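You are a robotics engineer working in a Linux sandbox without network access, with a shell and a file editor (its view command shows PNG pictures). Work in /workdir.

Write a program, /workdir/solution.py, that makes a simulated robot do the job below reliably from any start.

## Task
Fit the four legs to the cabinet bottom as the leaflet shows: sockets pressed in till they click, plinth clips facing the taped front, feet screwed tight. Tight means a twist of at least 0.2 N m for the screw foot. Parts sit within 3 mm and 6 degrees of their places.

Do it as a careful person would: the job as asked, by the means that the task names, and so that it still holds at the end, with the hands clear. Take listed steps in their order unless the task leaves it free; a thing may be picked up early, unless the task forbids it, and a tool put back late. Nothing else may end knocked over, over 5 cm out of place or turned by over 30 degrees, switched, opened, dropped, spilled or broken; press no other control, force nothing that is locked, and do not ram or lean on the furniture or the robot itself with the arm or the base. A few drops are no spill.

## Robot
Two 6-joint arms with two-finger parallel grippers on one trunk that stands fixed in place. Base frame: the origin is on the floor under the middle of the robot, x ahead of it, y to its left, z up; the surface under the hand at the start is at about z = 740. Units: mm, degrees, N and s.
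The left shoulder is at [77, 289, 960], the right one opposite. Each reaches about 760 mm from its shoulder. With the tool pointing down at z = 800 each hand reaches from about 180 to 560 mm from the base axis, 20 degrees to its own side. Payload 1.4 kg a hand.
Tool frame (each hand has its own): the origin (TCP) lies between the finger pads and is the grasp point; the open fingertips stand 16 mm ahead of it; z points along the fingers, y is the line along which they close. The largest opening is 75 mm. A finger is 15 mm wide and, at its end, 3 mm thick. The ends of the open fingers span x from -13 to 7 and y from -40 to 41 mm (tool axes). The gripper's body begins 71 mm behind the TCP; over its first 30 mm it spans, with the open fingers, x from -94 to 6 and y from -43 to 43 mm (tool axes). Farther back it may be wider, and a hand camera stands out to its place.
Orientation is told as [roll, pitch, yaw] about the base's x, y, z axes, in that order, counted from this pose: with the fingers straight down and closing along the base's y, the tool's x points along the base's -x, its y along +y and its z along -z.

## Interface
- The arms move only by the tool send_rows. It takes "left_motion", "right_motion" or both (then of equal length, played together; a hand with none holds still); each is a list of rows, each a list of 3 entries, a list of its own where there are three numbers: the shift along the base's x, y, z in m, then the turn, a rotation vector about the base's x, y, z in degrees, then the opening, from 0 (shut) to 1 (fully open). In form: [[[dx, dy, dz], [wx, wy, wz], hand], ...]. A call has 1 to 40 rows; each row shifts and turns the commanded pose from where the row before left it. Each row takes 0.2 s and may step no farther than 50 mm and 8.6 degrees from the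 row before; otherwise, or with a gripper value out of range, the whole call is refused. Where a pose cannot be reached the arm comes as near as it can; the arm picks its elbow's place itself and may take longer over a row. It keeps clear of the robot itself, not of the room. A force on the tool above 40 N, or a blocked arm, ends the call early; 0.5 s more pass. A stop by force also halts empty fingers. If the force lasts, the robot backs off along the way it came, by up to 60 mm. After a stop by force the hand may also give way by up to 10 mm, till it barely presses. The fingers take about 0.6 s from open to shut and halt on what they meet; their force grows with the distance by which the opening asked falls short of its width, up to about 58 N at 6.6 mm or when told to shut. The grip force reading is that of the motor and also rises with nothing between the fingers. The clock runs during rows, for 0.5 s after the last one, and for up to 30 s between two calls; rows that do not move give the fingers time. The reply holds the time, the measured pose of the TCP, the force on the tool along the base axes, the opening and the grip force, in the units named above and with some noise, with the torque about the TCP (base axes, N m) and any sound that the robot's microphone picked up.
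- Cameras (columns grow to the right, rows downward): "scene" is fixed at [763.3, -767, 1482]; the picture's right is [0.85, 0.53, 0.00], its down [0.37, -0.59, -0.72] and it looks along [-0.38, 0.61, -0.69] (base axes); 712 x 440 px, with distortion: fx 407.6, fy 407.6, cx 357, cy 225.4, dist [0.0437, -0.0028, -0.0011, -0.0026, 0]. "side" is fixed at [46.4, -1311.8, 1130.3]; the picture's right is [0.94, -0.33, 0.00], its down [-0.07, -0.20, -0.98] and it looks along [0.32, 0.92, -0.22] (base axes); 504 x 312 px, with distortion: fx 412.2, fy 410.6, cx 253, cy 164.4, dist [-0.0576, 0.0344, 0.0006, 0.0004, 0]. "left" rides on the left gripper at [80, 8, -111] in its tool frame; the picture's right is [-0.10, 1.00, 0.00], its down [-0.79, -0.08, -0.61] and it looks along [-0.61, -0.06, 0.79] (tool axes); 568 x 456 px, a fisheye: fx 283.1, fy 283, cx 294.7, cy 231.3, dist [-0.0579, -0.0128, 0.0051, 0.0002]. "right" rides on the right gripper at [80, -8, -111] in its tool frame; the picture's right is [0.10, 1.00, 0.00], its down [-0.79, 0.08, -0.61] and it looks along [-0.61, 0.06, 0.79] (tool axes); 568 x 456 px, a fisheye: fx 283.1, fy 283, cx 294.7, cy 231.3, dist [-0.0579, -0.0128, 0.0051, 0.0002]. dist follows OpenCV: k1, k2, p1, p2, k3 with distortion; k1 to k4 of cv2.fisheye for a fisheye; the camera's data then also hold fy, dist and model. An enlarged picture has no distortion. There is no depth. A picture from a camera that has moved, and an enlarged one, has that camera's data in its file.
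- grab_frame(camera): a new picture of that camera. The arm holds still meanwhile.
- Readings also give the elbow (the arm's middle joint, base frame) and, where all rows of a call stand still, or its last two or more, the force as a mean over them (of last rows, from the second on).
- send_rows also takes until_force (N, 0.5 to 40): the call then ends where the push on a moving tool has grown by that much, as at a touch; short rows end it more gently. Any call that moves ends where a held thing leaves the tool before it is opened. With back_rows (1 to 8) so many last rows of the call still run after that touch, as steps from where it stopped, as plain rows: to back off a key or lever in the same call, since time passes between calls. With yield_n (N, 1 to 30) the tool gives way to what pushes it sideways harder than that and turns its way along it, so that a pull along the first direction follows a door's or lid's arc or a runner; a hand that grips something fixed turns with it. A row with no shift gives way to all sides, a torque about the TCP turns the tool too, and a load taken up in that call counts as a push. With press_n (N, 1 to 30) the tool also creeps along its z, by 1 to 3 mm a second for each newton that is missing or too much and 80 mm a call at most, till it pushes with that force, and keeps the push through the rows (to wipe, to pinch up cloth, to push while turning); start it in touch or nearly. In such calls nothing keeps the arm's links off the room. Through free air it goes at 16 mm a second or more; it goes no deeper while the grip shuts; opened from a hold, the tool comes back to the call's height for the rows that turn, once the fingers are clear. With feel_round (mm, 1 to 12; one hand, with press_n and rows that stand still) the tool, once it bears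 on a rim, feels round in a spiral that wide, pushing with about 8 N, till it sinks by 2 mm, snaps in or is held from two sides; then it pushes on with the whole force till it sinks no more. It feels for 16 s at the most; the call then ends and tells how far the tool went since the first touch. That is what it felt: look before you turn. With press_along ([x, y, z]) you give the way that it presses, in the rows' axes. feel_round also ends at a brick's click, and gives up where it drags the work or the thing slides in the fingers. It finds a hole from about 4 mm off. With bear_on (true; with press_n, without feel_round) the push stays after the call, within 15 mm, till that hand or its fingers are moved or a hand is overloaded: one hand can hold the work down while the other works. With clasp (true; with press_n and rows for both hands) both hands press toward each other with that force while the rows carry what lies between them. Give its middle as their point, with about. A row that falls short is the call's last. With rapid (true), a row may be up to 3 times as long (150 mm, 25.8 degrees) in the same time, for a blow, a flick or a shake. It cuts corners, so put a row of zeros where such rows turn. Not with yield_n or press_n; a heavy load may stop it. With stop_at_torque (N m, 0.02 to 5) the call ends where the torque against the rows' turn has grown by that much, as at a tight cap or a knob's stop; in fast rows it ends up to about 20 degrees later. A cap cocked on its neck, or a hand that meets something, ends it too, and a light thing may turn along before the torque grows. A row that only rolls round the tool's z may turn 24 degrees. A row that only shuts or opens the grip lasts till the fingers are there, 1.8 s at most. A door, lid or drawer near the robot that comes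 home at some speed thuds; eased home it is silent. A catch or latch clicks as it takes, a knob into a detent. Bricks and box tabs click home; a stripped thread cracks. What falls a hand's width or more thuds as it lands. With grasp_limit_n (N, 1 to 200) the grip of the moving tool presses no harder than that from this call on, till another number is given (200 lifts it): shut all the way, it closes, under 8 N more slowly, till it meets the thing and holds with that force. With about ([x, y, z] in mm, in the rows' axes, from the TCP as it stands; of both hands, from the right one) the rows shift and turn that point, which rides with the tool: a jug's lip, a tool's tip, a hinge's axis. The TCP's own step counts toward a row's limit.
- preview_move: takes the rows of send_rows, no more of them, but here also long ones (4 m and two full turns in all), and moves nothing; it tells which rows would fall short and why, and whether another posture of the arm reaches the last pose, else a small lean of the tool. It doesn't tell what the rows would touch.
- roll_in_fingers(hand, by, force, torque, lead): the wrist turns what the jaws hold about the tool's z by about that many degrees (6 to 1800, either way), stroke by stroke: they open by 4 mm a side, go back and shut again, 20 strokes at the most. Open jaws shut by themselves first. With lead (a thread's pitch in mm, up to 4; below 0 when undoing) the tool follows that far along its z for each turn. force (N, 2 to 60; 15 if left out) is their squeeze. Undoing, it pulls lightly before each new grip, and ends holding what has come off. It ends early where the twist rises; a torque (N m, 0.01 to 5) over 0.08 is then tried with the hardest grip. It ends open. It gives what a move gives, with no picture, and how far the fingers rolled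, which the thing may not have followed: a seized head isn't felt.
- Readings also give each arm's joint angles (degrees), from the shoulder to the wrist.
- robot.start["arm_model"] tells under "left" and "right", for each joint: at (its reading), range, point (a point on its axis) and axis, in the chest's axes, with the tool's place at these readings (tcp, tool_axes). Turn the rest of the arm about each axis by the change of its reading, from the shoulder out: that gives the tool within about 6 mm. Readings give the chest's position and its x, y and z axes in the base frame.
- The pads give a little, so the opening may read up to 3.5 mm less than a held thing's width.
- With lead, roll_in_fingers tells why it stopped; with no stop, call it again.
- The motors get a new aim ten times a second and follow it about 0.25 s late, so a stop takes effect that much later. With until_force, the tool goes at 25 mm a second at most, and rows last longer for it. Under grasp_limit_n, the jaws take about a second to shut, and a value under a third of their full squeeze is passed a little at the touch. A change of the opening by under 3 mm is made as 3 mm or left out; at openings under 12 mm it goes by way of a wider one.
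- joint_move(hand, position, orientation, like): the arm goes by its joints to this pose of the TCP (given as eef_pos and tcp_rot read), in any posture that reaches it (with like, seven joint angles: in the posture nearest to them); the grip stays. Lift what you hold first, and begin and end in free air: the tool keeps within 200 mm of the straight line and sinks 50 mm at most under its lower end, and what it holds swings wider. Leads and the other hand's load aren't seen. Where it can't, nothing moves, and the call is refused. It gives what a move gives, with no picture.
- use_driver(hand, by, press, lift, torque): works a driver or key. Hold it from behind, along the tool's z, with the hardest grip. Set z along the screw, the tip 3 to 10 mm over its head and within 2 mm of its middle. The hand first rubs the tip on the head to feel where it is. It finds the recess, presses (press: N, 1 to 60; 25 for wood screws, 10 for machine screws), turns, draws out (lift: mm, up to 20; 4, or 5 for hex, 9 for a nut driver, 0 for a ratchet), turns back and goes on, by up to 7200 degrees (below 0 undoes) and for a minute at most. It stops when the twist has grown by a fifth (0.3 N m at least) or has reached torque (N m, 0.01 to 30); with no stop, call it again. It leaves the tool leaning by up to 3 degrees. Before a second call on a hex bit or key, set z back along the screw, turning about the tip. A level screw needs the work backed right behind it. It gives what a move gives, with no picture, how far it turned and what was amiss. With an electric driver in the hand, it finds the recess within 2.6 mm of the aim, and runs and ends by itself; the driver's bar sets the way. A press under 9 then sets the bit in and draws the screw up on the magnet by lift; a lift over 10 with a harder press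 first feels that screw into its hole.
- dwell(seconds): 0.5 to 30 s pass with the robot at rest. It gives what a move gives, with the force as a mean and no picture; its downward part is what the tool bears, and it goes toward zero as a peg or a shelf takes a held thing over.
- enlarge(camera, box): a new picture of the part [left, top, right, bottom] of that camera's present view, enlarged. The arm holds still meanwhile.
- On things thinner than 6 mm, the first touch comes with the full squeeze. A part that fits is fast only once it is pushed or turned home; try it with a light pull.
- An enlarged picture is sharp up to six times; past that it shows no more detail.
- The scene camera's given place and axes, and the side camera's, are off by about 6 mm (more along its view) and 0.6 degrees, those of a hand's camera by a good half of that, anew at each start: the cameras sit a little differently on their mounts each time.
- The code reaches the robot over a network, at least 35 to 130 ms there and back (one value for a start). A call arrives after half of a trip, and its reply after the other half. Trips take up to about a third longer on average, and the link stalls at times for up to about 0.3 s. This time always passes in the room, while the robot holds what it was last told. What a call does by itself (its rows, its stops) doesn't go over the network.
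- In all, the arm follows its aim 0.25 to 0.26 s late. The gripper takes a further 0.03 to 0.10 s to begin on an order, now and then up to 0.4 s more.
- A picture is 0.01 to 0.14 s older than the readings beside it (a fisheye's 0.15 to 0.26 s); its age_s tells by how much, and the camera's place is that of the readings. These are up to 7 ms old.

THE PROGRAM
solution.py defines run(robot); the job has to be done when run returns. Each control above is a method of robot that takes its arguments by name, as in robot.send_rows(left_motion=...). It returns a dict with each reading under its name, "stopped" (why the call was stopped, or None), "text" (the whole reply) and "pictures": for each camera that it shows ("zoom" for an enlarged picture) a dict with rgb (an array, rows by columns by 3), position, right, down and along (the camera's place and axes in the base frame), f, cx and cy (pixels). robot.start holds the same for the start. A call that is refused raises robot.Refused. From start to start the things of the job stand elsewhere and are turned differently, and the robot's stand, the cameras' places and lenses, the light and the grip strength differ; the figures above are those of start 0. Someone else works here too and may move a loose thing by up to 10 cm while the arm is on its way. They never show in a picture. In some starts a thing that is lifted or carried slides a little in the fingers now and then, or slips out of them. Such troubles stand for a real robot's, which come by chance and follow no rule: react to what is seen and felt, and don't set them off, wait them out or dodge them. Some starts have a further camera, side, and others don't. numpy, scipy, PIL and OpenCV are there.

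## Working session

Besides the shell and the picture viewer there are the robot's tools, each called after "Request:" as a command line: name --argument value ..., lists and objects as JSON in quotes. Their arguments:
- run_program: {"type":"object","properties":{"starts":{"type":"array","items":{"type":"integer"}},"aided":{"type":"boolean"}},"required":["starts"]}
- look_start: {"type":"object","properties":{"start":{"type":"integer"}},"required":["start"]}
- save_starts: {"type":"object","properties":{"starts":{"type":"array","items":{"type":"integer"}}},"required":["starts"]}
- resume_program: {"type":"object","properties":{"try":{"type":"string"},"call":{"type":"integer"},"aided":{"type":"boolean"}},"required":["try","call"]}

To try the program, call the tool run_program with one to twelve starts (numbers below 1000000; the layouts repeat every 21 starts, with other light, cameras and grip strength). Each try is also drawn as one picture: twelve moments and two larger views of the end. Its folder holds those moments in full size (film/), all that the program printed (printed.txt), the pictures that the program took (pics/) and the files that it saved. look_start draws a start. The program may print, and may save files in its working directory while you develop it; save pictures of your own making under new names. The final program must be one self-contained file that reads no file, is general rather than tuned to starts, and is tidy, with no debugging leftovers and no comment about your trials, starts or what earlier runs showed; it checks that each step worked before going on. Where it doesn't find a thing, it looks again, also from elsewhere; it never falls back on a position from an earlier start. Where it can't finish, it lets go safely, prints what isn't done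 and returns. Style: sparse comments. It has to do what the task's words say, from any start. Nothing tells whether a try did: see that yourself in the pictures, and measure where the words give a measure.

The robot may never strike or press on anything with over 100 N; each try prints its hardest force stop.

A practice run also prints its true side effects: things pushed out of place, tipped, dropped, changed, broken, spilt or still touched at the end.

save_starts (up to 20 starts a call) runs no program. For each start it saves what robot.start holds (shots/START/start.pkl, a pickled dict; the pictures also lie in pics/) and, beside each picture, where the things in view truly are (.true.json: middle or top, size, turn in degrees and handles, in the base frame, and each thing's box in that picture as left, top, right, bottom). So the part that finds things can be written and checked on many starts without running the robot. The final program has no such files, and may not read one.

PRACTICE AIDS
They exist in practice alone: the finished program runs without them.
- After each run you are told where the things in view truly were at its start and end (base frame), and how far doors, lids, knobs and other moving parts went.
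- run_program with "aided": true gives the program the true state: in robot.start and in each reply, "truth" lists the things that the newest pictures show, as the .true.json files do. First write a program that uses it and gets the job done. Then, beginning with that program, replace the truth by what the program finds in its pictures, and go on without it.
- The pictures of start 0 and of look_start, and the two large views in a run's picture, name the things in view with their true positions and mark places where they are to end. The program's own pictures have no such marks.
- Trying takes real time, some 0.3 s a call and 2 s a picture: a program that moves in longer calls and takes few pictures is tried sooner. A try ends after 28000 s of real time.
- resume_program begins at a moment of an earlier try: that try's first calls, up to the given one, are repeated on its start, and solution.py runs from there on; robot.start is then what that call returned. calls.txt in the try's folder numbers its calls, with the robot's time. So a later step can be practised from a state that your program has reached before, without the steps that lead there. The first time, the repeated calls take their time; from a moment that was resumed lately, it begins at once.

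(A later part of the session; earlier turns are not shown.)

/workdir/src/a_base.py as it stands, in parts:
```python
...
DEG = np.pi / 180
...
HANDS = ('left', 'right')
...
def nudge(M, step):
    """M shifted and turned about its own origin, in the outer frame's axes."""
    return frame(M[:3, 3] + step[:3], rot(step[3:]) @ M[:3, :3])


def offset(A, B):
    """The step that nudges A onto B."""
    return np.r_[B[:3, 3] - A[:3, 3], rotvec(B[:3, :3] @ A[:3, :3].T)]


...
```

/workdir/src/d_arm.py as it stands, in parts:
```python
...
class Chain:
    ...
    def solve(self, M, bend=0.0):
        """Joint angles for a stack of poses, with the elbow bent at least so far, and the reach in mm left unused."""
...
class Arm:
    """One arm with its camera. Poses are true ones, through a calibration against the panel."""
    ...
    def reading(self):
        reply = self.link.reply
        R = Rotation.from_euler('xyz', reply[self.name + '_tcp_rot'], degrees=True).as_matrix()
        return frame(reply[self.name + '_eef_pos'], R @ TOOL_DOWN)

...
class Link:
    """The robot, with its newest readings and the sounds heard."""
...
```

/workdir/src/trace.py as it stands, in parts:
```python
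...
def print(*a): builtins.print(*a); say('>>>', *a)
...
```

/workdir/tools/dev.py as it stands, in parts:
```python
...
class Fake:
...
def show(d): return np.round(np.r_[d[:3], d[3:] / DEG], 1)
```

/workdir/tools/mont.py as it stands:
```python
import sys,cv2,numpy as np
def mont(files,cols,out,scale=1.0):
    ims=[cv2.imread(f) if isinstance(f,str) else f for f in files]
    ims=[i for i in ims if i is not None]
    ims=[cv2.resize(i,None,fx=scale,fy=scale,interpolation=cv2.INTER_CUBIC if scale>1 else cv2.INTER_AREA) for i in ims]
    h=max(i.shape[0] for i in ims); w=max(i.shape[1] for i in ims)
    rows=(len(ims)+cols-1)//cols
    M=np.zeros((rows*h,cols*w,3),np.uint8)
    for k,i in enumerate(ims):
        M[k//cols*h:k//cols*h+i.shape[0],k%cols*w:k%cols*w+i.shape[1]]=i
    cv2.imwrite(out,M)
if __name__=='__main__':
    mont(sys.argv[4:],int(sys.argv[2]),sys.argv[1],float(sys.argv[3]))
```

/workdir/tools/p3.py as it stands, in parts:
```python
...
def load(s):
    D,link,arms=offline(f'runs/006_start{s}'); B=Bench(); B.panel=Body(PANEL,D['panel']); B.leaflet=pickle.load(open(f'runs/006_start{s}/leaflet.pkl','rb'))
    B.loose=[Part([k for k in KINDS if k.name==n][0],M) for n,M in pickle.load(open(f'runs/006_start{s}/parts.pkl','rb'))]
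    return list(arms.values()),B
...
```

```bash
cd /workdir && cut -c1-170 runs/016_start13/dev.txt | sed -n '324,580p' | grep -v "choose\|dest" | awk '{$1=$1};1' | cut -c1-130
```

```text
510 840 == foot (-92, 104) real 1938
512 846 loose [-0.2 1.7 0. 1.1 -0.3 -1.1] 0.79 TRUE d[-21.6 24. 0.6] y-90.0 t0
514 850 reach True [-2.3 1.9 -2.4 0.8 0.5 0.2]
515 852 squeeze True F[-0.1 0.8 0.6] T-0.01 w56.0
518 857 load False [-0.5 0.2 0.9 0.3 -1. 0.1] 0.76 TRUE d[ 4.5 8.4 -0.5] y-36.0 t1
518 857 seat [2.9 2. 1.3 0. 0. 0. ] 0.75 [ 0.2 3. 1.4 0.5 1.6 -0.1]
525 867 sink True [-0.1 -0.3 21.9 0.4 0.3 -0.2] -> [ 2. 1.5 14.4 0.1 -0.4 0.2] calls 2 F[-7.8 2. 5.7] T0.07 w56.0
526 869 release (-94.3 106.6 97.5 y110.4 l0.4) F[ 2.9 -1.9 3.6] T0.11 w56.0
528 872 fitted [ 1.4 4.2 20. -0.4 0.8 0.1] 0.70 TRUE d[ 6.1 5.3 -3. ] y-75.0 t2
530 874 loose [ 1. -1.5 -2.4 1.1 1.1 -4.2] 0.79 TRUE d[ 4.6 7.3 -0.6] y-75.0 t2
534 879 reach True [ 0.2 0.2 3.7 -0. -0.2 0.1]
535 880 squeeze True F[-1.6 0.1 1.3] T0.01 w55.5
536 882 ! None snap
536 882 release (-95.6 101.6 102.1 y105.5 l4.1) F[-6.8 -1.1 1.1] T0.03 w55.5
538 886 fitted [-1.5 4.5 17.7 0.6 -0.7 0.6] 0.77 TRUE d[ 3.5 6.4 -1.7] y-115.0 t1
538 886 stroke l(657 104 878 h30 t60 r0 room33) span 85
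540 890 fitted [-3.4 2.5 16.2 0.8 -0.4 -5.2] 0.79 TRUE d[ 5.3 8.5 -0.2] y-115.0 t1
543 894 reach True [ 0.8 -1.3 2.4 -0.3 -0.1 0.1]
544 896 squeeze True F[-1.9 0.8 0.7] T0.00 w56.0
545 899 turn 12 [ -2.2 -84.7] F[-3.8 0.8 4. ] T0.08 w56.0
546 904 turn 18 [ 4.3 84.7] F[ 7.8 -3.8 0.5] T-0.03 w55.0
546 904 squeeze True F[ 7.8 -3.8 0.5] T-0.03 w55.0
547 907 turn 12 [ -3.4 -84.9] F[-4.2 -0.1 3.8] T0.05 w55.0
548 912 turn 18 [ 2.5 84.8] F[-2.3 1.2 0. ] T-0.04 w56.2
548 912 squeeze True F[-2.3 1.2 0. ] T-0.04 w56.2
549 915 turn 12 [ -3.1 -85. ] F[-11.8 -0.2 3.7] T0.16 w56.0
550 920 turn 18 [ 1.8 85. ] F[ 0. -0.1 0.4] T-0.02 w56.5
550 920 squeeze True F[ 0. -0.1 0.4] T-0.02 w56.5
551 924 turn 12 [ -2.9 -84.8] F[-12.2 -0.6 3.6] T0.15 w56.5
552 929 turn 18 [ 1.9 85. ] F[-1.6 0.8 0.3] T-0.01 w56.2
552 929 squeeze True F[-1.6 0.8 0.3] T-0.01 w56.2
553 932 turn 12 [ -2.4 -84.9] F[-4. 0.3 4.5] T0.09 w56.2
554 937 turn 18 [ 0.4 84.8] F[-2.4 1.7 -0.1] T0.01 w55.5
554 937 squeeze True F[-2.4 1.7 -0.1] T0.01 w55.5
555 941 turn 12 [ -2.1 -84.6] F[-2.2 -1. 2.6] T0.11 w55.5
556 946 turn 18 [ 2.2 84.5] F[-2.1 1.5 0.7] T-0.02 w55.5
556 946 squeeze True F[-2.1 1.5 0.7] T-0.02 w55.5
557 949 turn 12 [ -2.3 -84.8] F[-4.4 -0.1 4.6] T0.09 w55.5
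558 954 turn 18 [ 0.3 85.2] F[ 0.5 -1. 0.5] T0.00 w56.5
558 954 squeeze True F[ 0.5 -1. 0.5] T0.00 w56.5
559 957 turn 12 [ -2.2 -85.1] F[-3.9 0.5 3.3] T0.10 w56.5
560 962 turn 18 [ 2.5 84.7] F[ 2.5 -1.6 3.2] T-0.02 w56.5
560 962 squeeze True F[ 2.5 -1.6 3.2] T-0.02 w56.5
561 966 turn 12 [ -2.7 -84.5] F[-4.4 0. 4.8] T0.11 w56.5
562 971 turn 18 [ 0.6 84.5] F[ 1.7 -1.3 1. ] T-0.06 w56.0
562 971 squeeze True F[ 1.7 -1.3 1. ] T-0.06 w56.0
563 974 turn 12 [ -2.8 -85. ] F[-12.4 1.5 2.8] T0.06 w56.0
564 979 turn 18 [ 3.1 85.1] F[0.1 0.8 0.2] T0.00 w55.2
564 979 squeeze True F[0.1 0.8 0.2] T0.00 w55.2
565 982 turn 12 [ -2.8 -84.8] F[-12.3 0. 4.1] T0.13 w55.2
566 987 turn 18 [ 0.7 84.6] F[ 0.5 -0.3 0.1] T0.02 w56.0
566 987 squeeze True F[ 0.5 -0.3 0.1] T0.02 w56.0
567 990 turn 12 [ -2.8 -84.7] F[-4.6 0.2 4.1] T0.10 w56.0
568 995 turn 18 [ 3.2 84.8] F[-2.6 1.5 0.3] T-0.01 w56.5
568 995 squeeze True F[-2.6 1.5 0.3] T-0.01 w56.5
569 999 turn 12 [ -2.4 -84.9] F[-3.5 -0.2 3.5] T0.09 w56.5
570 1004 turn 18 [ 1.1 84.8] F[ 2.1 -0.3 1.3] T-0.07 w56.5
570 1004 squeeze True F[ 2.1 -0.3 1.3] T-0.07 w56.5
571 1007 turn 12 [ -2.5 -85.1] F[-3.4 -0.5 4.6] T0.09 w56.5
572 1012 turn 18 [ 0.9 85.1] F[-0.4 0.5 0.5] T-0.03 w55.8
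572 1012 squeeze True F[-0.4 0.5 0.5] T-0.03 w55.8
573 1015 turn 11 [ -2.4 -77. ] F[-2.9 0.9 4.5] T0.07 w55.8
574 1017 turn 4 [-0.2 -7.6] F[-4.1 0.1 4.2] T0.10 w55.8
575 1022 turn 18 [ 3.7 84.5] F[-0.8 0.3 0.6] T-0.03 w55.5
575 1022 squeeze True F[-0.8 0.3 0.6] T-0.03 w55.5
576 1029 turn 29 [ -2.7 -84.6] F[-5.3 0.6 5. ] T0.06 w55.5
577 1034 turn 18 [-0.1 84.6] F[-2.9 1.4 -1.3] T-0.03 w56.2
577 1034 squeeze True F[-2.9 1.4 -1.3] T-0.03 w56.2
578 1038 ! stopped in row 15 (left hand): the torque grew by the amount asked; the commanded pose is
578 1038 turn 29 [ 0. -35.7] F[-1.3 -1.4 -0.2] T0.34 w56.2
579 1040 turn 1 [-1.9 -1.4] F[ 1.1 -1.5 2.9] T0.69 w56.2
580 1041 turn 1 [-0.2 -0.7] F[ 1.4 -1.7 2.9] T0.85 w56.2
581 1042 turn 1 [-0.1 -0.3] F[ 0.8 -0.7 3.7] T0.87 w56.2
581 1042 release None F[ 0.8 -0.7 3.7] T0.87 w56.2
582 1045 tight True 0.7
583 1045 fitted [-0.7 3.2 1.3 0.7 0.3 1.9] 0.77 TRUE d[ 5.3 7.7 -0.3] y-38.0 t1
583 1045 == foot (92, 104) real 2555
586 1054 loose [-0.9 0.7 0.6 -0.2 -0.5 2. ] 0.88 TRUE d[-33.3 13.6 -1. ] y-88.0 t0
589 1059 reach True [-1.6 1.6 -0.4 0.2 0.1 0.1]
590 1060 squeeze True F[-0.5 0.5 0.3] T0.00 w55.0
593 1066 load False [ 0.1 0.2 0.4 1.1 -0.3 0.8] 0.72 TRUE d[-6.5 12. -0.6] y-29.0 t0
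593 1066 seat [1.6 2. 1.4 0. 0. 0. ] 0.85 [0.1 2.6 1.4 0.4 0.9 0. ]
603 1079 sink True [ 0.1 0.6 22.2 0.1 -0.4 0.3] -> [-1.2 0.6 15.8 0.3 0.4 -0.4] calls 1 F[2.6 1.6 4.5] T0.05 w55.0
604 1081 release (89.4 103.9 97.6 y139.4 l0.8) F[-0.4 -1.1 3.3] T0.06 w55.0
606 1084 fitted [ 0.9 2.5 17.7 0.5 1. 2.3] 0.88 TRUE d[-5.7 11.4 -0.7] y-68.0 t1
606 1084 stroke r(625 -78 879 h75 t55 r0 room21) span 90
608 1088 fitted [ 1.2 1. 17.3 0.2 0.9 -4.9] 0.79 TRUE d[-5.9 12.8 -0.3] y-68.0 t1
610 1091 reach True [-0.4 -1.1 0.6 0.1 -0.3 -0.4]
611 1093 squeeze True F[-3.7 -0.1 0.5] T0.02 w55.5
612 1096 ! None snap
612 1096 turn 12 [ -3.1 -89.6] F[-7.4 -6.1 2.6] T0.18 w55.5
613 1101 turn 18 [ 1.2 89.3] F[2. 0.1 1.8] T-0.02 w55.2
613 1101 squeeze True F[2. 0.1 1.8] T-0.02 w55.2
614 1105 turn 12 [ -1.8 -89.2] F[-6.3 -4. 3.5] T0.10 w55.2
615 1110 turn 18 [-1.1 89.3] F[-0.5 0.1 0.1] T-0.02 w55.0
615 1110 squeeze True F[-0.5 0.1 0.1] T-0.02 w55.0
616 1114 turn 12 [ -1.9 -89.4] F[-1. -0.6 3.6] T0.07 w55.0
617 1119 turn 18 [ 2.8 89.3] F[2.2 0.4 1.4] T0.00 w55.0
617 1119 squeeze True F[2.2 0.4 1.4] T0.00 w55.0
618 1123 turn 12 [ -2. -89.8] F[-2.9 -1.5 2.7] T0.05 w55.0
619 1129 turn 19 [ 2.1 89.9] F[-2.3 0. -0.6] T0.00 w55.2
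619 1129 squeeze True F[-2.3 0. -0.6] T0.00 w55.2
620 1132 turn 12 [ -2.2 -89.8] F[-2.7 -2.2 1.8] T0.11 w55.2
621 1138 turn 19 [ 1.1 89.7] F[-2. 0.3 -0.7] T-0.02 w55.5
621 1138 squeeze True F[-2. 0.3 -0.7] T-0.02 w55.5
622 1142 turn 12 [ -2.1 -89.6] F[-2.7 -2.4 3.8] T0.08 w55.5
623 1146 turn 18 [-0.6 89.6] F[0.8 0.3 0. ] T-0.03 w55.8
623 1146 squeeze True F[0.8 0.3 0. ] T-0.03 w55.8
624 1150 turn 12 [ -1.4 -89.9] F[1.4 0.3 1.9] T0.05 w55.8
625 1155 turn 19 [ 1.9 89.8] F[1. 0.7 0.5] T0.00 w56.0
625 1155 squeeze True F[1. 0.7 0.5] T0.00 w56.0
626 1159 turn 12 [ -1.7 -89.6] F[-1.1 -2.3 2.1] T0.11 w56.0
627 1164 turn 19 [ 1.2 89.6] F[-1.7 0.9 0.4] T0.00 w56.0
627 1164 squeeze True F[-1.7 0.9 0.4] T0.00 w56.0
628 1168 turn 12 [ -2.6 -89.9] F[-7.9 -6.8 2.3] T0.13 w56.0
629 1173 turn 19 [-0. 89.7] F[-1.6 0.4 -0.8] T0.01 w56.2
629 1173 squeeze True F[-1.6 0.4 -0.8] T0.01 w56.2
630 1177 turn 12 [ -1.8 -89.9] F[-2.5 -2.6 3. ] T0.07 w56.2
631 1182 turn 19 [ 1.2 89.9] F[-0.3 0.8 -0.2] T-0.01 w56.2
631 1182 squeeze True F[-0.3 0.8 -0.2] T-0.01 w56.2
632 1186 turn 12 [ -1.6 -89.7] F[1. 1.5 3.8] T0.10 w56.2
633 1191 turn 19 [ 1.5 89.6] F[1.8 0.6 0.7] T-0.02 w56.5
633 1191 squeeze True F[1.8 0.6 0.7] T-0.02 w56.5
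634 1194 turn 12 [ -2.5 -89.9] F[-7.7 -7.8 2.4] T0.11 w56.5
635 1199 turn 19 [-1. 90.] F[-6.9 -0.1 -0.4] T0.03 w56.5
635 1199 squeeze True F[-6.9 -0.1 -0.4] T0.03 w56.5
636 1203 turn 12 [ -1.6 -89.9] F[-2. -1.2 2.5] T0.07 w56.5
637 1208 turn 19 [ 3. 89.7] F[0.1 1. 0.6] T0.00 w56.5
637 1208 squeeze True F[0.1 1. 0.6] T0.00 w56.5
638 1212 turn 12 [ -2.1 -89.7] F[-2.4 -3. 4.1] T0.08 w56.5
639 1217 turn 19 [ 1.2 89.7] F[5.5 1.5 0.7] T-0.02 w56.5
639 1217 squeeze True F[5.5 1.5 0.7] T-0.02 w56.5
640 1221 turn 12 [ -2.5 -89.6] F[-1.4 -1.2 3.5] T0.13 w56.5
641 1226 turn 19 [-1. 89.7] F[2.1 0.4 0.8] T0.00 w56.5
641 1226 squeeze True F[2.1 0.4 0.8] T0.00 w56.5
642 1233 ! stopped in row 18 (right hand): the torque grew by the amount asked; the commanded pose is
642 1233 turn 31 [ -0.6 -49.8] F[1.7 0.3 0. ] T-0.03 w56.5
643 1234 turn 1 [-1.6 -2.9] F[-1.4 -1.3 2.1] T0.18 w56.5
644 1235 turn 1 [ 0. -2.2] F[-1.4 -0.6 2.9] T0.26 w56.5
645 1236 turn 1 [-0.1 -1.9] F[-1.3 -0.7 3.1] T0.24 w56.5
646 1238 turn 1 [-0. -1.9] F[-1.1 -0.5 4.2] T0.25 w56.5
647 1239 turn 1 [ 0.1 -1.6] F[-0.9 -0.6 3.1] T0.30 w56.5
648 1240 turn 1 [ 0. -1.5] F[-1.6 0.4 2.5] T0.31 w56.5
649 1241 turn 1 [-0. -1.5] F[-1.9 -0.2 4.1] T0.32 w56.5
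650 1242 turn 1 [-0.3 -1.5] F[-2.2 -0.5 2.7] T0.35 w56.5
651 1244 turn 1 [-0. -1.1] F[-0.6 0.6 3.7] T0.35 w56.5
652 1245 turn 1 [-0.1 -1.4] F[-2.8 -1.7 2.4] T0.40 w56.5
653 1246 turn 1 [ 0.2 -1. ] F[-1. -0.8 3.5] T0.36 w56.5
654 1247 turn 1 [ 0.1 -0.9] F[0.9 0.3 3.6] T0.40 w56.5
655 1248 turn 1 [ 0. -1.] F[ 0.3 -0.1 3.2] T0.44 w56.5
656 1249 turn 1 [ 0.1 -0.7] F[-0.1 -0.3 3.6] T0.40 w56.5
657 1250 turn 1 [ 0. -0.7] F[1.4 1.1 3.6] T0.40 w56.5
658 1252 turn 1 [-0.1 -0.8] F[ 0.4 -1.2 3.5] T0.46 w56.5
659 1253 turn 1 [ 0.1 -0.7] F[-0.2 -0.6 3.3] T0.44 w56.5
660 1254 turn 1 [-0.4 -0.8] F[-2.9 -2.3 3.4] T0.40 w56.5
661 1255 turn 1 [ 0.4 -0.7] F[-0.6 -0.8 2.2] T0.44 w56.5
662 1256 turn 1 [-0.1 -0.7] F[-1.7 -0.3 4.3] T0.41 w56.5
663 1257 turn 1 [ 0. -0.6] F[-0.5 -0.8 3.8] T0.47 w56.5
664 1258 turn 1 [-0.1 -0.4] F[-0.9 -1.3 3.1] T0.48 w56.5
664 1258 release None F[-0.9 -1.3 3.1] T0.48 w56.5
665 1262 tight True 1.5
666 1262 fitted [-1.5 0.1 1.8 1.9 -0.3 -5.6] 0.81 TRUE d[-6.6 11.3 -0.8] y-28.0 t2
666 1262 == foot (-92, -104) real 3331
668 1266 loose [-1.6 0.2 1.2 -0. -0.1 -0.1] 0.89 TRUE d[-24.4 21.1 -0.5] y-90.0 t0
670 1270 reach True [-0.1 0. -1.9 -0. 0.2 -0.1]
671 1271 squeeze True F[0. 1. 0.9] T-0.02 w56.5
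674 1277 load False [-0.2 0.3 2.2 -0.5 1.4 -0.6] 0.76 TRUE d[ 7.3 21.4 0.7] y-31.0 t0
674 1277 seat [-2.1 1.4 -0.1 0. 0. 0. ] 0.90 [-2. 2. -0.1 0.3 -0.1 0. ]
679 1284 sink True [-0.1 0.4 22.5 0.2 -0.3 -0.1] -> [-0.5 0.5 15.4 0.1 0. 0.1] calls 1 F[-0.6 -1.2 1.7] T0.01 w56.5
680 1286 release (-92.3 -106.8 95.6 y139.9 l0.5) F[-2.4 -7. 1. ] T0.14 w56.5
682 1289 fitted [-3.4 2.4 16.3 0.4 0. 1.4] 0.87 TRUE d[ 9.8 21.3 -0.3] y-70.0 t0
682 1289 stroke l(452 139 881 h65 t-0 r0 room42) span 190
685 1298 fitted [-1.8 3.1 15.8 -0.6 0.6 0.5] 0.62 TRUE d[ 8. 20.2 0.2] y-70.0 t0
688 1302 reach True [-0.9 1.2 0.4 0. -0.2 -1. ]
689 1304 squeeze True F[ 0.4 -0.8 0.6] T0.00 w55.8
690 1312 turn 25 [ -2.8 169.7] F[ 2.6 -1.4 2. ] T0.03 w55.8
691 1320 turn 32 [ 1.3 -169.7] F[ 2.2 -1.1 1.7] T0.02 w55.8
691 1320 squeeze True F[ 2.2 -1.1 1.7] T0.02 w55.8
692 1327 turn 25 [ -2.8 169.8] F[ 0. -1. 1.4] T0.07 w55.8
693 1334 turn 32 [ 0.5 -169.7] F[ 1.7 -0.3 -0.6] T0.02 w56.5
693 1334 squeeze True F[ 1.7 -0.3 -0.6] T0.02 w56.5
694 1342 turn 25 [ -3.1 169.6] F[ 1.4 -0.9 2.5] T0.06 w56.5
695 1349 turn 32 [ 1.2 -169.5] F[ 2.9 -1.2 0.8] T-0.01 w56.0
695 1349 squeeze True F[ 2.9 -1.2 0.8] T-0.01 w56.0
696 1357 turn 25 [ -2.8 169.6] F[ 8.3 -3.8 2.5] T0.12 w56.0
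697 1364 turn 32 [ -0.3 -169.6] F[ 1.8 -0.1 0.7] T-0.03 w55.0
697 1364 squeeze True F[ 1.8 -0.1 0.7] T-0.03 w55.0
698 1371 turn 25 [ -2.7 169.7] F[ 5.7 -1.8 3.1] T0.06 w55.0
699 1379 turn 32 [ 1.1 -169.9] F[ 4.6 -1. -0.1] T0.04 w56.2
699 1379 squeeze True F[ 4.6 -1. -0.1] T0.04 w56.2
700 1386 turn 25 [ -4.1 169.8] F[0.2 0.5 2.8] T0.06 w56.2
701 1394 turn 32 [ 1.1 -169.7] F[ 0.9 -0.5 -0.4] T0.02 w56.5
701 1394 squeeze True F[ 0.9 -0.5 -0.4] T0.02 w56.5
702 1397 turn 12 [ -1.5 -86.9] F[ 2.9 -2.2 3.4] T0.06 w56.5
703 1407 turn 35 [ -1.3 -103.2] F[ 1.5 -2.5 1.9] T0.07 w56.5
704 1415 turn 32 [ -0.3 -169.9] F[0.2 0.1 0.5] T-0.03 w55.0
704 1415 squeeze True F[0.2 0.1 0.5] T-0.03 w55.0
705 1425 ! stopped in row 24 (left hand): the torque grew by the amount asked; the commanded pose is
705 1425 turn 64 [ -1.3 -66.3] F[ 2.4 -0.4 0.7] T0.03 w55.0
706 1426 turn 1 [-0.9 -2.4] F[0.2 0. 2.7] T0.21 w55.0
707 1427 turn 1 [-0.1 -2.2] F[-0.6 0.9 3. ] T0.28 w55.0
708 1429 turn 1 [-0.1 -2.2] F[ 2.2 -1. 4.4] T0.25 w55.0
709 1430 turn 1 [ 0. -2.1] F[ 2.6 -0.9 4.5] T0.28 w55.0
710 1431 turn 1 [-0.2 -2. ] F[ 2.3 -1.2 3.9] T0.32 w55.0
711 1432 turn 1 [-0.1 -1.9] F[ 0.3 -0.4 4.3] T0.35 w55.0
712 1433 turn 1 [-0. -1.9] F[0.9 0.3 4.2] T0.35 w55.0
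713 1434 turn 1 [ 0. -1.9] F[-2.3 0.3 4.1] T0.31 w55.0
714 1436 turn 1 [ 0. -1.8] F[-1.9 0.7 3.8] T0.39 w55.0
715 1437 turn 1 [ 0.3 -1.3] F[-0.9 -0.3 3.1] T0.57 w55.0
716 1438 turn 1 [ 0. -0.6] F[ 0.1 -0.2 3.6] T0.56 w55.0
717 1439 turn 1 [-0. -0.3] F[ 3.4 -1.3 4.2] T0.61 w55.0
717 1439 release None F[ 3.4 -1.3 4.2] T0.61 w55.0
718 1442 tight True -0.0
721 1445 panel [0.2 1.2 0. 0. 0. 0.2] 0.90
723 1447 fitted [-1.8 3.1 -0. 0. 0. 2.1] 0.19 TRUE d[ 7.3 19.5 0. ] y-30.0 t0
723 1447 >>> foot at (-92, -104): it is not on its leg.
736 1468 survey (0, 15) f(670 -323 l73)
747 1490 survey (1, 15) f(670 -323 l73)
758 1512 survey (-1, 15) f(670 -323 l73)
772 1548 survey (0, 50) f(670 -323 l73)
783 1569 survey (1, 50) f(670 -323 l73)
794 1591 survey (-1, 50) f(670 -323 l73)
808 1628 survey (0, 80) f(670 -323 l73)
819 1651 survey (1, 80) f(670 -323 l73)
830 1674 survey (-1, 80) f(670 -323 l73)
831 1693 >>> OUT OF PATIENCE
831 1693 TRACE look Traceback (most recent call last):
File "solution.py", line 2144, in _calling
if T.get('since') and T['t'] - T['since'] > T.get('patience', 420): T['since'] = None; print('OUT OF PATIENCE'); raise Enough
^^^^^^^^^^^^
<run_path>.Enough

During handling of the above exception, another exception occurred:

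Traceback (most recent call last):
File "solution.py", line 2149, in _looked
with open(OUT + '/views.pkl', 'ab') as f: pickle.dump(dict(call=T['calls'], arm=self.name, pose=r.pose, gain=self.gain, camera=sel
^^^^^^
AttributeError: 'NoneType' object has no attribute 'pose'

831 1693 TRACE sight_loose Traceback (most recent call last):
File "solution.py", line 2144, in _calling
if T.get('since') and T['t'] - T['since'] > T.get('patience', 420): T['since'] = None; print('OUT OF PATIENCE'); raise Enough
^^^^^^^^^^^^
<run_path>.Enough
```

```bash
cd /workdir; cat tools/dev.py
```

```text
import sys,glob,json,pickle,time
sys.path.insert(0,'/workdir/tools')
from mont import mont
for _f in sorted(glob.glob('/workdir/src/[a-z]_*.py')): exec(compile(open(_f).read(),_f,'exec'))
np.set_printoptions(precision=2,suppress=True,linewidth=200)
def loadpic(f):
    p=json.load(open(f[:-4]+'.json')); p['rgb']=cv2.imread(f)[:,:,::-1].copy(); return p
def overlay(view,bodies,others=(),scale=1,gamma=0.7,crop=None):
    im=(255*(view.raw[:,:,::-1]/255.)**gamma).astype(np.uint8)
    im=cv2.resize(im,None,fx=scale,fy=scale,interpolation=cv2.INTER_CUBIC); alluv=[]
    for b in bodies:
        e=Edges(view,b,[o for o in list(bodies)+list(others) if o not in view.riders],1)
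        if e.count:
            alluv.append(e.uv)
            for u,o in zip(e.uv,e.outer):
                x,y=np.rint((u+.5)*scale-.5).astype(int); im[max(y,0):y+2,max(x,0):x+2]=(0,255,0) if o else (255,0,255)
    if crop and alluv:
        u=np.vstack(alluv)*scale; c=(u.min(0)+u.max(0))/2; r=max((u.max(0)-u.min(0)).max()*.6,30)
        im=cv2.warpAffine(im,np.array([[crop/2/r,0,crop/2-c[0]*crop/2/r],[0,crop/2/r,crop/2-c[1]*crop/2/r]]),(crop,crop),flags=cv2.INTER_LINEAR)
    return im
def truth(s):
    th={}
    for f in glob.glob(f'/workdir/shots/{s%21}/pics/*.true.json'):
        for t in json.load(open(f))['things']: th[(t['name'],tuple(t['centre']))]=t
    return list(th.values())
class Fake:
    def __init__(self,start): self.start=start
def offline(run):
    D=pickle.load(open(run+'/log.pkl','rb')); D.update(pickle.load(open(run+'/cal.pkl','rb'))); link=Link(Fake(D['start'])); arms={h:Arm(link,h) for h in HANDS}
    for h,a in arms.items():
        for k,v in D['arms'][h].items(): setattr(a,k,v)
    return D,link,arms
def thick(t,arm,w=75):
    p=dict(rgb=t['raw'],f=t['focal'][0],fy=t['focal'][1],cx=t['centre'][0],cy=t['centre'][1],model=t['model'],dist=t['dist'])
    back=inv(arm.camera)
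    v=View(p,t['pose'],arm.gain,[Body(FINGERS[s],back@frame((0,s*w/2,0))) for s in(-1,1)]+[Body(PALM,back)]); v.reading,v.play=t['reading'],t['play']; return v
def truepanel(s):
    t=[t for t in truth(s) if 'panel' in t['name']][0]; return level(*t['centre'][:2],758,t['turn']*DEG if 'turn' in t else t['yaw']*DEG)
def views(d):
    out={}
    with open(d+'/views.pkl','rb') as f:
        try:
            while True: v=pickle.load(f); out[v['call']]=v
        except EOFError: return out
KN={k.name:k for k in KINDS}
def unpack(v):
    """(view, bench, load)"""
    f,c,m,d=v['cam']; back=inv(v['camera']); load=v['load'] and Part(KN[v['load'][0]],v['load'][1])
    V=View(dict(rgb=cv2.imdecode(v['png'],1),f=f[0],fy=f[1],cx=c[0],cy=c[1],model=m,dist=d),v['pose'],v['gain'],[Body(FINGERS[s],back@frame((0,s*v['width']/2,0))) for s in(-1,1)]+[Body(PALM,back)]+([load] if load else []))
    b=v['bench']; B=Bench(); B.panel=Body(PANEL,b['panel']); B.leaflet=b['leaflet']; B.loose=[Part(KN[k],M) for k,M in b['loose']]
    for k,l,M,h in b['fitted']: p=B.fitted[KN[k],l]=Part(KN[k],M); p.home=h
    return V,B,load
def show(d): return np.round(np.r_[d[:3], d[3:] / DEG], 1)
```

```bash
cd /workdir && cat src/c_vision.py; ls runs/016_start13 | tail -22 | tr '\n' ' '; python3 tools/mont.py /tmp/m1.jpg 3 0.6 runs/016_start13/s0723_fitted.jpg runs/016_start13/s0685_fitted.jpg runs/016_start13/s0666_fitted.jpg runs/016_start4/s0333_fitted.jpg runs/016_start4/s0355_fitted.jpg runs/016_start4/s0391_fitted.jpg
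```

```text
# ---------------------------------------------------------------- pictures

def camera_pose(picture):
    u, _, vt = np.linalg.svd(np.array([picture['right'], picture['down'], picture['along']], float).T)
    return frame(picture['position'], u @ vt)


def ramp(x, lo, hi):
    return np.clip((x - lo) / (hi - lo), 0, 1)


class Body:
    def __init__(self, shape, pose):
        self.shape, self.pose = shape, pose


class View:
    """A picture, the camera's pose, and the bodies that ride with the camera (in its frame)."""

    def __init__(self, picture, pose, gain=(1, 1, 1), riders=()):
        self.pose, self.riders = pose, list(riders)
        self.focal = np.array([picture['f'], picture.get('fy', picture['f'])], float)
        self.centre = np.array([picture['cx'], picture['cy']], float)
        self.model, self.dist = picture.get('model'), picture.get('dist')
        self.raw = np.asarray(picture['rgb'])
        self.size = np.array(self.raw.shape[1::-1])
        self.balance(gain)

    def balance(self, gain):
        self.rgb = cv2.GaussianBlur(self.raw.astype(np.float32), (0, 0), 0.7) * np.float32(gain)
        red, green, blue = self.rgb[::4, ::4].transpose(2, 0, 1)
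        wood = (red > 1.2 * blue + 4) & (red < 1.6 * green) & (red > green)
        self.wood = float(np.percentile(green[wood], 70)) if wood.mean() > 0.03 else 0.65 * float(np.percentile(green, 85))

    def pixels(self, X):
        """Pixels of points given in the camera's frame."""
        if self.model == 'fisheye':
            r = np.hypot(X[..., 0], X[..., 1]) + 1e-9
            a = np.arctan2(r, X[..., 2])
            k, a2 = self.dist, a * a
            u = X[..., :2] * (a * (1 + a2 * (k[0] + a2 * (k[1] + a2 * (k[2] + a2 * k[3])))) / r)[..., None]
        else:
            u = X[..., :2] / np.maximum(X[..., 2:], 1e-3)
        return u * self.focal + self.centre

    def project(self, points):
        """Pixels of base-frame points, and which of them lie in the picture."""
        X = apply(inv(self.pose), points)
        uv = self.pixels(X)
        ahead = X[..., 2] > 0.45 * np.linalg.norm(X, axis=-1)
        return uv, ahead & (uv > 3).all(-1) & (uv < self.size - 4).all(-1)

    def colours(self, uv, image=None):
        uv = uv.astype(np.float32)
        return cv2.remap(self.rgb if image is None else image, uv[..., 0], uv[..., 1], cv2.INTER_LINEAR,
                         borderMode=cv2.BORDER_REPLICATE)

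    def likeness(self, rgb, colour):
        """How well each colour fits the named one, from 0 to 1."""
        red, green, blue = np.moveaxis(rgb, -1, 0)
        warm = (red - blue) / (red + blue + 12)
        light = green / self.wood
        if colour == 'orange':
            return ramp((red - green) / (red + green + 10), 0.19, 0.28)
        if colour == 'yellow':
            return ramp((np.minimum(red, green) - blue) / (green + 10), 0.35, 0.5) * ramp(green / (red + 1), 0.9, 0.98)
        if colour == 'white':
            return ramp(warm, 0.14, 0.07) * ramp(light, 0.75, 1.05)
        plain = ramp(warm + 0.17 * light, 0.27, 0.19) * ramp(warm, -0.26, -0.17)
        if colour == 'grey':
            return plain * ramp(light, 0.08, 0.2) * ramp(light, 1.5, 1.2)
        return np.maximum(ramp(light, 0.3, 0.18), plain * ramp(light, 0.65, 0.42))

    def placed(self, body):
        return self.pose @ body.pose if body in self.riders else body.pose

    def hidden(self, points, bodies, but=None, grow=0.6):
        out = np.zeros(len(points), bool)
        for body in itertools.chain(self.riders, bodies):
            if body is not but:
                back = inv(self.placed(body))
                out |= body.shape.hides(apply(back, self.pose[:3, 3]), apply(back, points), grow)
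        return out


class Edges:
    """The edges of one body as one view should show them, and what the picture has across each."""

    def __init__(self, view, body, others, reach):
        self.view, self.body = view, body
        shape, M = body.shape, view.placed(body)
        eye = apply(inv(M), view.pose[:3, 3])
        sight = unit(eye - shape.points)
        a, b = (sight * shape.normal_a).sum(1), (sight * shape.normal_b).sum(1)
        contour = a * b <= 0
        index = np.flatnonzero(contour | ((np.minimum(a, b) > 0.12) & ~shape.smooth))
        world = apply(M, shape.points[index])
        keep = view.project(world)[1] & ~shape.hides(eye, shape.points[index], -0.25)
        keep[keep] = ~view.hidden(world[keep], others, body)
        index = index[keep]
        self.count = len(index)
        if not self.count:
            return
        self.points = P = shape.points[index]
        outward = unit(np.cross(shape.tangents[index], sight[index]))
        first, second = shape.normal_a[index], shape.normal_b[index]
        facing = second - first * dot(first, second)[:, None] if shape.colour == 'white' else first + second
        outward *= np.where((outward * facing).sum(1) < 0, -1, 1)[:, None]
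        self.outer = contour[index] & ~shape.hides(eye, eye + (P + 0.8 * outward - eye) * 3)
        if shape.colour == 'white':
            self.outer = (second[:, 2] > 0.5) | (self.outer & (first[:, 2] > 0.5))
        self.shiny = ~shape.smooth[index] & np.any([(c > 0) & (c < 0.55) & (n @ M[2, :3] > 0.7)
                                                    for c, n in ((a[index], first), (b[index], second))], 0)
        self.uv, ahead, aside = view.project(apply(M, np.array([P, P + 0.1 * shape.tangents[index], P + 0.1 * outward])))[0]
        along = unit(ahead - self.uv)
        self.normal = along[:, ::-1] * (1, -1)
        self.normal *= np.where(((aside - self.uv) * self.normal).sum(1) < 0, -1, 1)[:, None]
        self.scale = float(np.median(np.linalg.norm(aside - self.uv, axis=1))) * 10
        self.clear = np.minimum(1, np.linalg.norm(ahead - self.uv, axis=1) * 10 * shape.spacing / 2.5)
        self.measure(along, int(np.ceil(reach * self.scale)) + 5)

    def measure(self, along, half):
        view, colour = self.view, self.body.shape.colour
        self.steps = np.arange(-half, half + 1.0)
        line = self.uv[:, None] + self.steps[:, None] * self.normal[:, None]
        rgb = sum(view.colours(line + k * along[:, None]) for k in (-1, 0, 1)) / 3
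        slope = np.gradient(rgb, axis=1)
        like = view.likeness(rgb, colour)
        inside, outside = np.roll(like, 3, 1), np.roll(like, -3, 1)
        size = np.linalg.norm(slope, axis=2) / 1.73
        if colour == 'white':
            size, gate = np.maximum(-slope[..., 2], 0), 0.3 + 0.7 * inside
        else:
            change = ramp(slope.sum(2), -1, 1) if colour == 'black' else 1 - 0.6 * np.minimum(inside, outside)
            gate = np.where(self.outer[:, None], (0.15 + 0.85 * inside) * (0.2 + 0.8 * change),
                            0.6 * np.minimum(inside, outside))
            if colour == 'black':
                gate[self.shiny] = np.maximum(gate, np.where(self.outer[:, None], 0.6, 0.6 * np.maximum(inside, outside)))[self.shiny]
        before, after = np.roll(size, 1, 1), np.roll(size, -1, 1)
        peak = (size > before) & (size >= after) & (abs(self.steps) < half - 2)
        contrast = (size / (2.0 + 0.03 * rgb.mean(2))) ** 2
        self.strength = peak * gate * contrast / (1 + contrast) * (0.7 + 0.3 * size / (size.max(1, keepdims=True) + 1e-6))
        self.place = self.steps + peak * 0.5 * (after - before) / np.maximum(2 * size - before - after, 1e-6)

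    def best_shift(self, reach):
        """The shift in the picture that lays most edges on something."""
        span = reach * self.scale
        step = max(1.0, span / 12)
        grid = np.arange(-span, span + 0.1, step)
        shifts = np.stack(np.meshgrid(grid, grid), -1).reshape(-1, 2)
        width = 2 * int(step + 0.7) + 1
        wide = cv2.blur(cv2.dilate(self.strength.astype(np.float32), np.ones((1, width))), (width, 1))
        columns = np.clip(np.rint(self.normal @ shifts.T - self.steps[0]).astype(int), 0, len(self.steps) - 1)
        votes = self.clear @ np.take_along_axis(wide, columns, 1)
        return shifts[np.argmax(votes * (1 - 0.1 * (shifts ** 2).sum(1) / span ** 2))]

    def match(self, window, shift=(0, 0)):
        expected = self.normal @ shift
        self.window = max(window * self.scale, 1.2)
        merit = self.strength * np.exp(-0.5 * ((self.place - expected[:, None]) / self.window) ** 2)
        pick = (np.arange(self.count), merit.argmax(1))
        self.found = self.place[pick]
        self.weight = self.strength[pick] * (abs(self.found - expected) < 2.5 * self.window) * self.clear

    def linearise(self):
        """Residuals in pixels, and their slopes for steps of the body and of the camera."""
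        view, M = self.view, self.view.placed(self.body)
        world = apply(M, self.points)
        X = apply(inv(view.pose), world)
        uv = view.pixels(np.array([X, X + 0.01 * EX, X + 0.01 * EY, X + 0.01 * EZ]))
        slope = ((uv[1:] - uv[0]) * self.normal).sum(2).T * 100
        residual = ((uv[0] - self.uv) * self.normal).sum(1) - self.found
        if self.body in view.riders:
            return residual, np.c_[slope, np.cross(X - self.body.pose[:3, 3], slope)], None
        slope = slope @ view.pose[:3, :3].T
        return (residual, np.c_[slope, np.cross(world - M[:3, 3], slope)],
                -np.c_[slope, np.cross(world - view.pose[:3, 3], slope)])

    def support(self):
        """The weight of the outline that lies on an edge of the picture, of the whole outline, and all edges' merit."""
        near = np.exp(-0.5 * (self.place / max(0.9, 0.45 * self.scale)) ** 2)
        found = np.minimum(1, np.where(self.outer, 1.4, 2.2) * (self.strength * near).max(1))
        weight = self.clear * self.outer
        return weight @ found, weight.sum(), self.clear @ (found - 0.15)


def slack(xy, z, lean, yaw):
    """Prior information from the spreads of a pose, in mm and degrees."""
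    return np.diag(1 / np.array([xy, xy, z, lean * DEG, lean * DEG, yaw * DEG]) ** 2)


def slack_along(R, shifts, turns):
    """The same, for spreads along and about the axes of R."""
    axes = np.kron(np.eye(2), R)
    return axes @ np.diag(1 / np.r_[shifts, np.array(turns) * DEG] ** 2) @ axes.T


def all_edges(views, targets, others, reach):
    riders = {body for view in views for body in view.riders}
    blockers = [body for body in dict.fromkeys([*targets, *others]) if body not in riders]
    sets = [Edges(view, body, blockers, reach) for view in views for body in targets
            if body in view.riders or body not in riders]
    return [edges for edges in sets if edges.count > 5]


def rate(views, body, others=()):
    """The share of the body's outline that the views show, and a merit to choose between poses by."""
    found, whole, merit = np.sum([(0, 0, 0)] + [edges.support() for edges in all_edges(views, [body], others, 1)], 0)
    return found / (whole + 4), merit


def fit(views, targets, loose, others=(), reach=5.0, finest=0.4):
    """Moves the loose bodies and views so that the targets' edges lie on those of the pictures.

    loose maps each to its prior information. Returns the information of each after the fit.
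    """
    index = {thing: slice(6 * i, 6 * i + 6) for i, thing in enumerate(loose)}
    first = {thing: thing.pose for thing in loose}
    windows = [reach * 0.4]
    while windows[-1] > finest * 1.01:
        windows.append(max(finest, windows[-1] * 0.55))
    for stage, window in enumerate(windows + [finest]):
        sets = all_edges(views, targets, others, reach * 1.3 if stage == 0 else window * 2.5)
        for edges in sets:
            edges.match(window, edges.best_shift(reach) if stage == 0 and reach > 1.5 else (0, 0))
        for step in range(4):
            H, g = np.zeros((6 * len(loose),) * 2), np.zeros(6 * len(loose))
            for thing, prior in loose.items():
                H[index[thing], index[thing]] = prior
                g[index[thing]] = prior @ offset(first[thing], thing.pose)
            for edges in sets:
                residual, by_body, by_view = edges.linearise()
                width = edges.window * (4 if step == 0 and stage == 0 else 0.6)
                weight = edges.weight / (1 + (residual / width) ** 2) / (0.5 * edges.window) ** 2
                slopes = [(index[t], J) for t, J in ((edges.body, by_body), (edges.view, by_view))
                          if t in loose and J is not None]
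                for rows, A in slopes:
                    g[rows] += A.T @ (weight * residual)
                    for columns, B in slopes:
                        H[rows, columns] += A.T @ (weight[:, None] * B)
            change = -np.linalg.solve(H, g)
            for thing in loose:
                thing.pose = nudge(thing.pose, change[index[thing]])
    return {thing: H[rows, rows] for thing, rows in index.items()}


s0668_loose.jpg s0674_load.jpg s0682_fitted.jpg s0685_fitted.jpg s0721_panel.jpg s0723_fitted.jpg solution.py state0073.pkl state0260.pkl state0305.pkl state0329.pkl state0354.pkl state0376.pkl state0400.pkl state0423.pkl state0442.pkl state0474.pkl state0510.pkl state0583.pkl state0666.pkl state0832.pkl views.pkl 
```

View /tmp/m1.jpg

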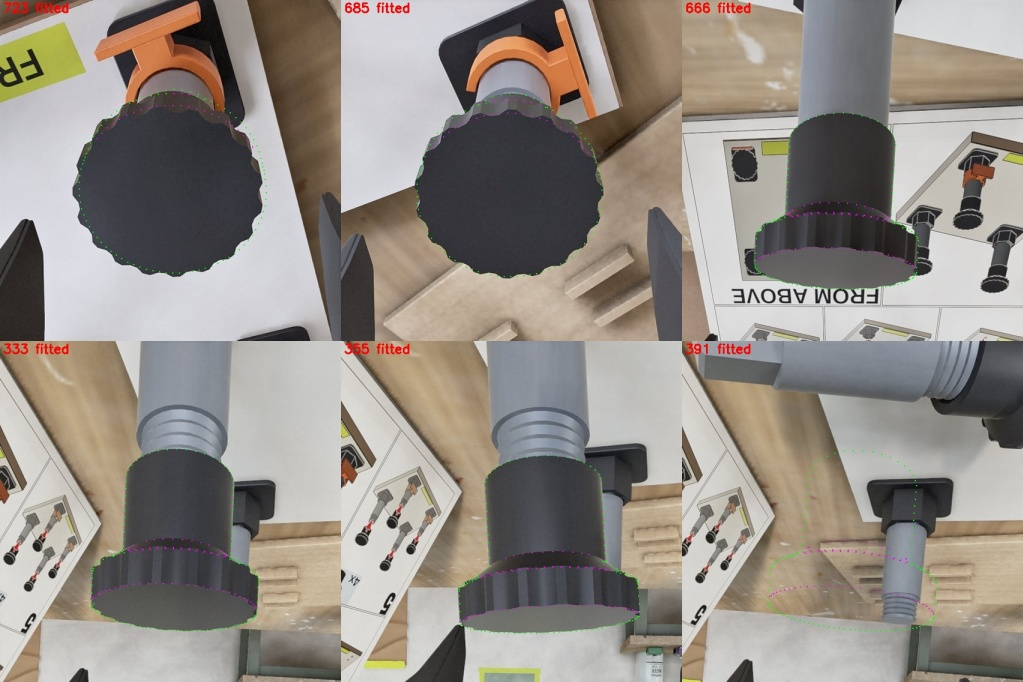

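```bash
cd /workdir && cat > /tmp/a1.py <<'E'
exec(open('/workdir/tools/dev.py').read())
import sys
d=sys.argv[1]; a,b=int(sys.argv[2]),int(sys.argv[3])
L=pickle.load(open(d+'/log.pkl','rb'))
S=pickle.load(open(sorted(glob.glob(d+'/state*.pkl'))[-1],'rb'))
link=Link(Fake(S['start'])); arms={h:Arm(link,h) for h in HANDS}
cmd={h:arms[h].reading() for h in HANDS}
np.set_printoptions(precision=1,suppress=True,linewidth=220)
for n,name,k,r in L:
    if 'left_eef_pos' in r: link.reply=r
    if name!='send_rows': continue
    for h in HANDS:
        if h+'_motion' in k:
            A=arms[h]
            for row in k[h+'_motion']: cmd[h]=nudge(cmd[h],np.r_[np.array(row[0])*1000,np.array(row[1])*DEG])
            q=A.chain.solve(A.reading())[0]; qc=A.chain.solve(cmd[h])[0]
            if a<=n<=b: print(n,'%.0f'%r['t'],h[0],len(k[h+'_motion']),'pos',A.reading()[:3,3],'q',q/DEG,'lagq',np.round((qc-q)/DEG,2),'lead',show(offset(A.reading(),cmd[h])),'F',np.array(r[h+'_ft_force']),r['stopped'] and r['stopped'][:40] or '', r.get('heard') or '')
            if r['stopped']: cmd[h]=A.reading()
E
python3 /tmp/a1.py runs/016_start4 328 346
```

```text
328 611 r 5 pos [ 568.7 -102.7  898.8] q [ 18.5  45.6  62.5  41.5  76.1 -19.1] lagq [-0.2  1.5 -1.4  0.1 -0.4  0.8] lead [ 3.8  0.7 -5.5  0.5  0.6 -0.7] F [-1.4 -1.1  1.5]  
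329 614 r 8 pos [ 566.7 -101.5  897.2] q [22.9 45.4 62.8 41.6 99.7 18.8] lagq [ 0.1  2.3 -0.6  3.5  0.4  0.7] lead [-13.2  -5.1 -21.8  -2.    4.6  -0.7] F [4.8 1.9 5.8]  
330 617 r 12 pos [ 561.9 -105.7  941.6] q [22.3 45.8 51.4 54.3 98.6 19.2] lagq [ 0.   0.8 -2.3  0.5  0.5  0.2] lead [ 5.6  1.3  5.   0.1 -1.  -0.4] F [5.9 2.7 1.6]  
332 621 r 16 pos [ 566.4 -102.4  938.1] q [  9.9  52.3  47.5  60.5  37.6 -64.8] lagq [-0.6  2.4 -4.8  2.1 -1.7  0.5] lead [ 6.2 -0.3  4.8  1.6  0.4 -0.3] F [-2.4  0.2 -0.2]  
334 622 r 2 pos [ 567.3 -105.3  933.3] q [  9.5  53.5  46.4  61.4  37.  -65.2] lagq [-0.4  2.5 -4.8  1.7 -1.6  0.7] lead [ 6.9  1.1  4.2  1.7  0.3 -0.3] F [-2.4  0.3 -0.4]  
335 624 r 3 pos [ 566.4 -103.3  932.9] q [  9.7  53.5  46.4  61.4  37.  -64.8] lagq [-0.2  2.3 -4.5  1.7 -1.7  1. ] lead [ 5.3  2.9  4.5  1.7  0.6 -0.2] F [-0.2 -0.2  0.3]  
336 625 r 3 pos [ 565.7 -102.8  931.9] q [  9.8  53.4  46.8  61.2  37.1 -65.1] lagq [-0.2  2.5 -4.9  1.9 -1.8  0.8] lead [ 6.2  2.9  5.4  1.8  0.3 -0.1] F [-1.  -0.3 -0.5]  
337 627 r 7 pos [ 565.7 -102.   887.3] q [  9.8  53.8  56.4  51.   36.9 -64.4] lagq [-0.3  1.8 -3.4  1.  -1.5  0.6] lead [ 6.4  2.1  3.5  1.6  0.2 -0.1] F [-0.8  0.2  0.5]  
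338 630 r 12 pos [ 560.  -106.7  922.8] q [  9.6  53.7  47.8  62.   37.6 -64.4] lagq [-0.3  1.5 -4.2  1.9 -1.5  0.8] lead [ 5.1  2.   9.2  1.5  0.1 -0.3] F [-0.3  1.   0.5]  
340 632 r 7 pos [ 564.8 -104.1  926. ] q [  9.7  53.   48.7  59.7  37.2 -64.6] lagq [-0.2  2.8 -6.3  2.8 -1.6  0.4] lead [ 7.6  3.1  8.6  1.6 -0.1  0.1] F [1.1 0.6 0.2]  
342 634 r 5 pos [ 565.5 -103.7  930.9] q [  9.7  52.7  48.4  60.   37.3 -65. ] lagq [-0.2  2.9 -6.4  2.8 -1.6  0.6] lead [7.2 3.6 7.6 1.7 0.1 0.1] F [13.4  1.   1. ]  
343 636 r 3 pos [ 561.8 -102.9  927.9] q [  9.9  52.7  48.9  60.3  37.2 -64.6] lagq [-0.2  2.4 -5.   2.5 -1.5  0.6] lead [ 4.7  2.7  5.1  1.4  0.6 -0. ] F [-0.2  0.   0.4]  
344 637 r 3 pos [ 560.3 -102.8  924.1] q [  9.9  52.7  49.6  60.1  37.3 -64.9] lagq [-0.2  2.3 -5.2  2.3 -1.6  0.5] lead [ 6.5  2.8  7.5  1.6  0.1 -0. ] F [ 1.7 -0.4  0.8]  
345 639 r 7 pos [ 565.6 -100.5  889.1] q [  9.8  53.5  56.8  50.5  36.3 -64.5] lagq [-0.3  2.  -3.8  1.4 -0.8  0.6] lead [ 7.1  0.1  1.9  0.9  0.3 -0.4] F [-2.  -1.1  1.3]  
346 642 r 12 pos [ 558.7 -104.5  923.3] q [  9.7  53.   49.1  61.1  37.1 -64.8] lagq [-0.3  1.8 -4.9  2.2 -1.6  0.9] lead [ 6.3  1.7 10.5  1.7  0.1 -0.4] F [2.2 0.  0.4]  
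```

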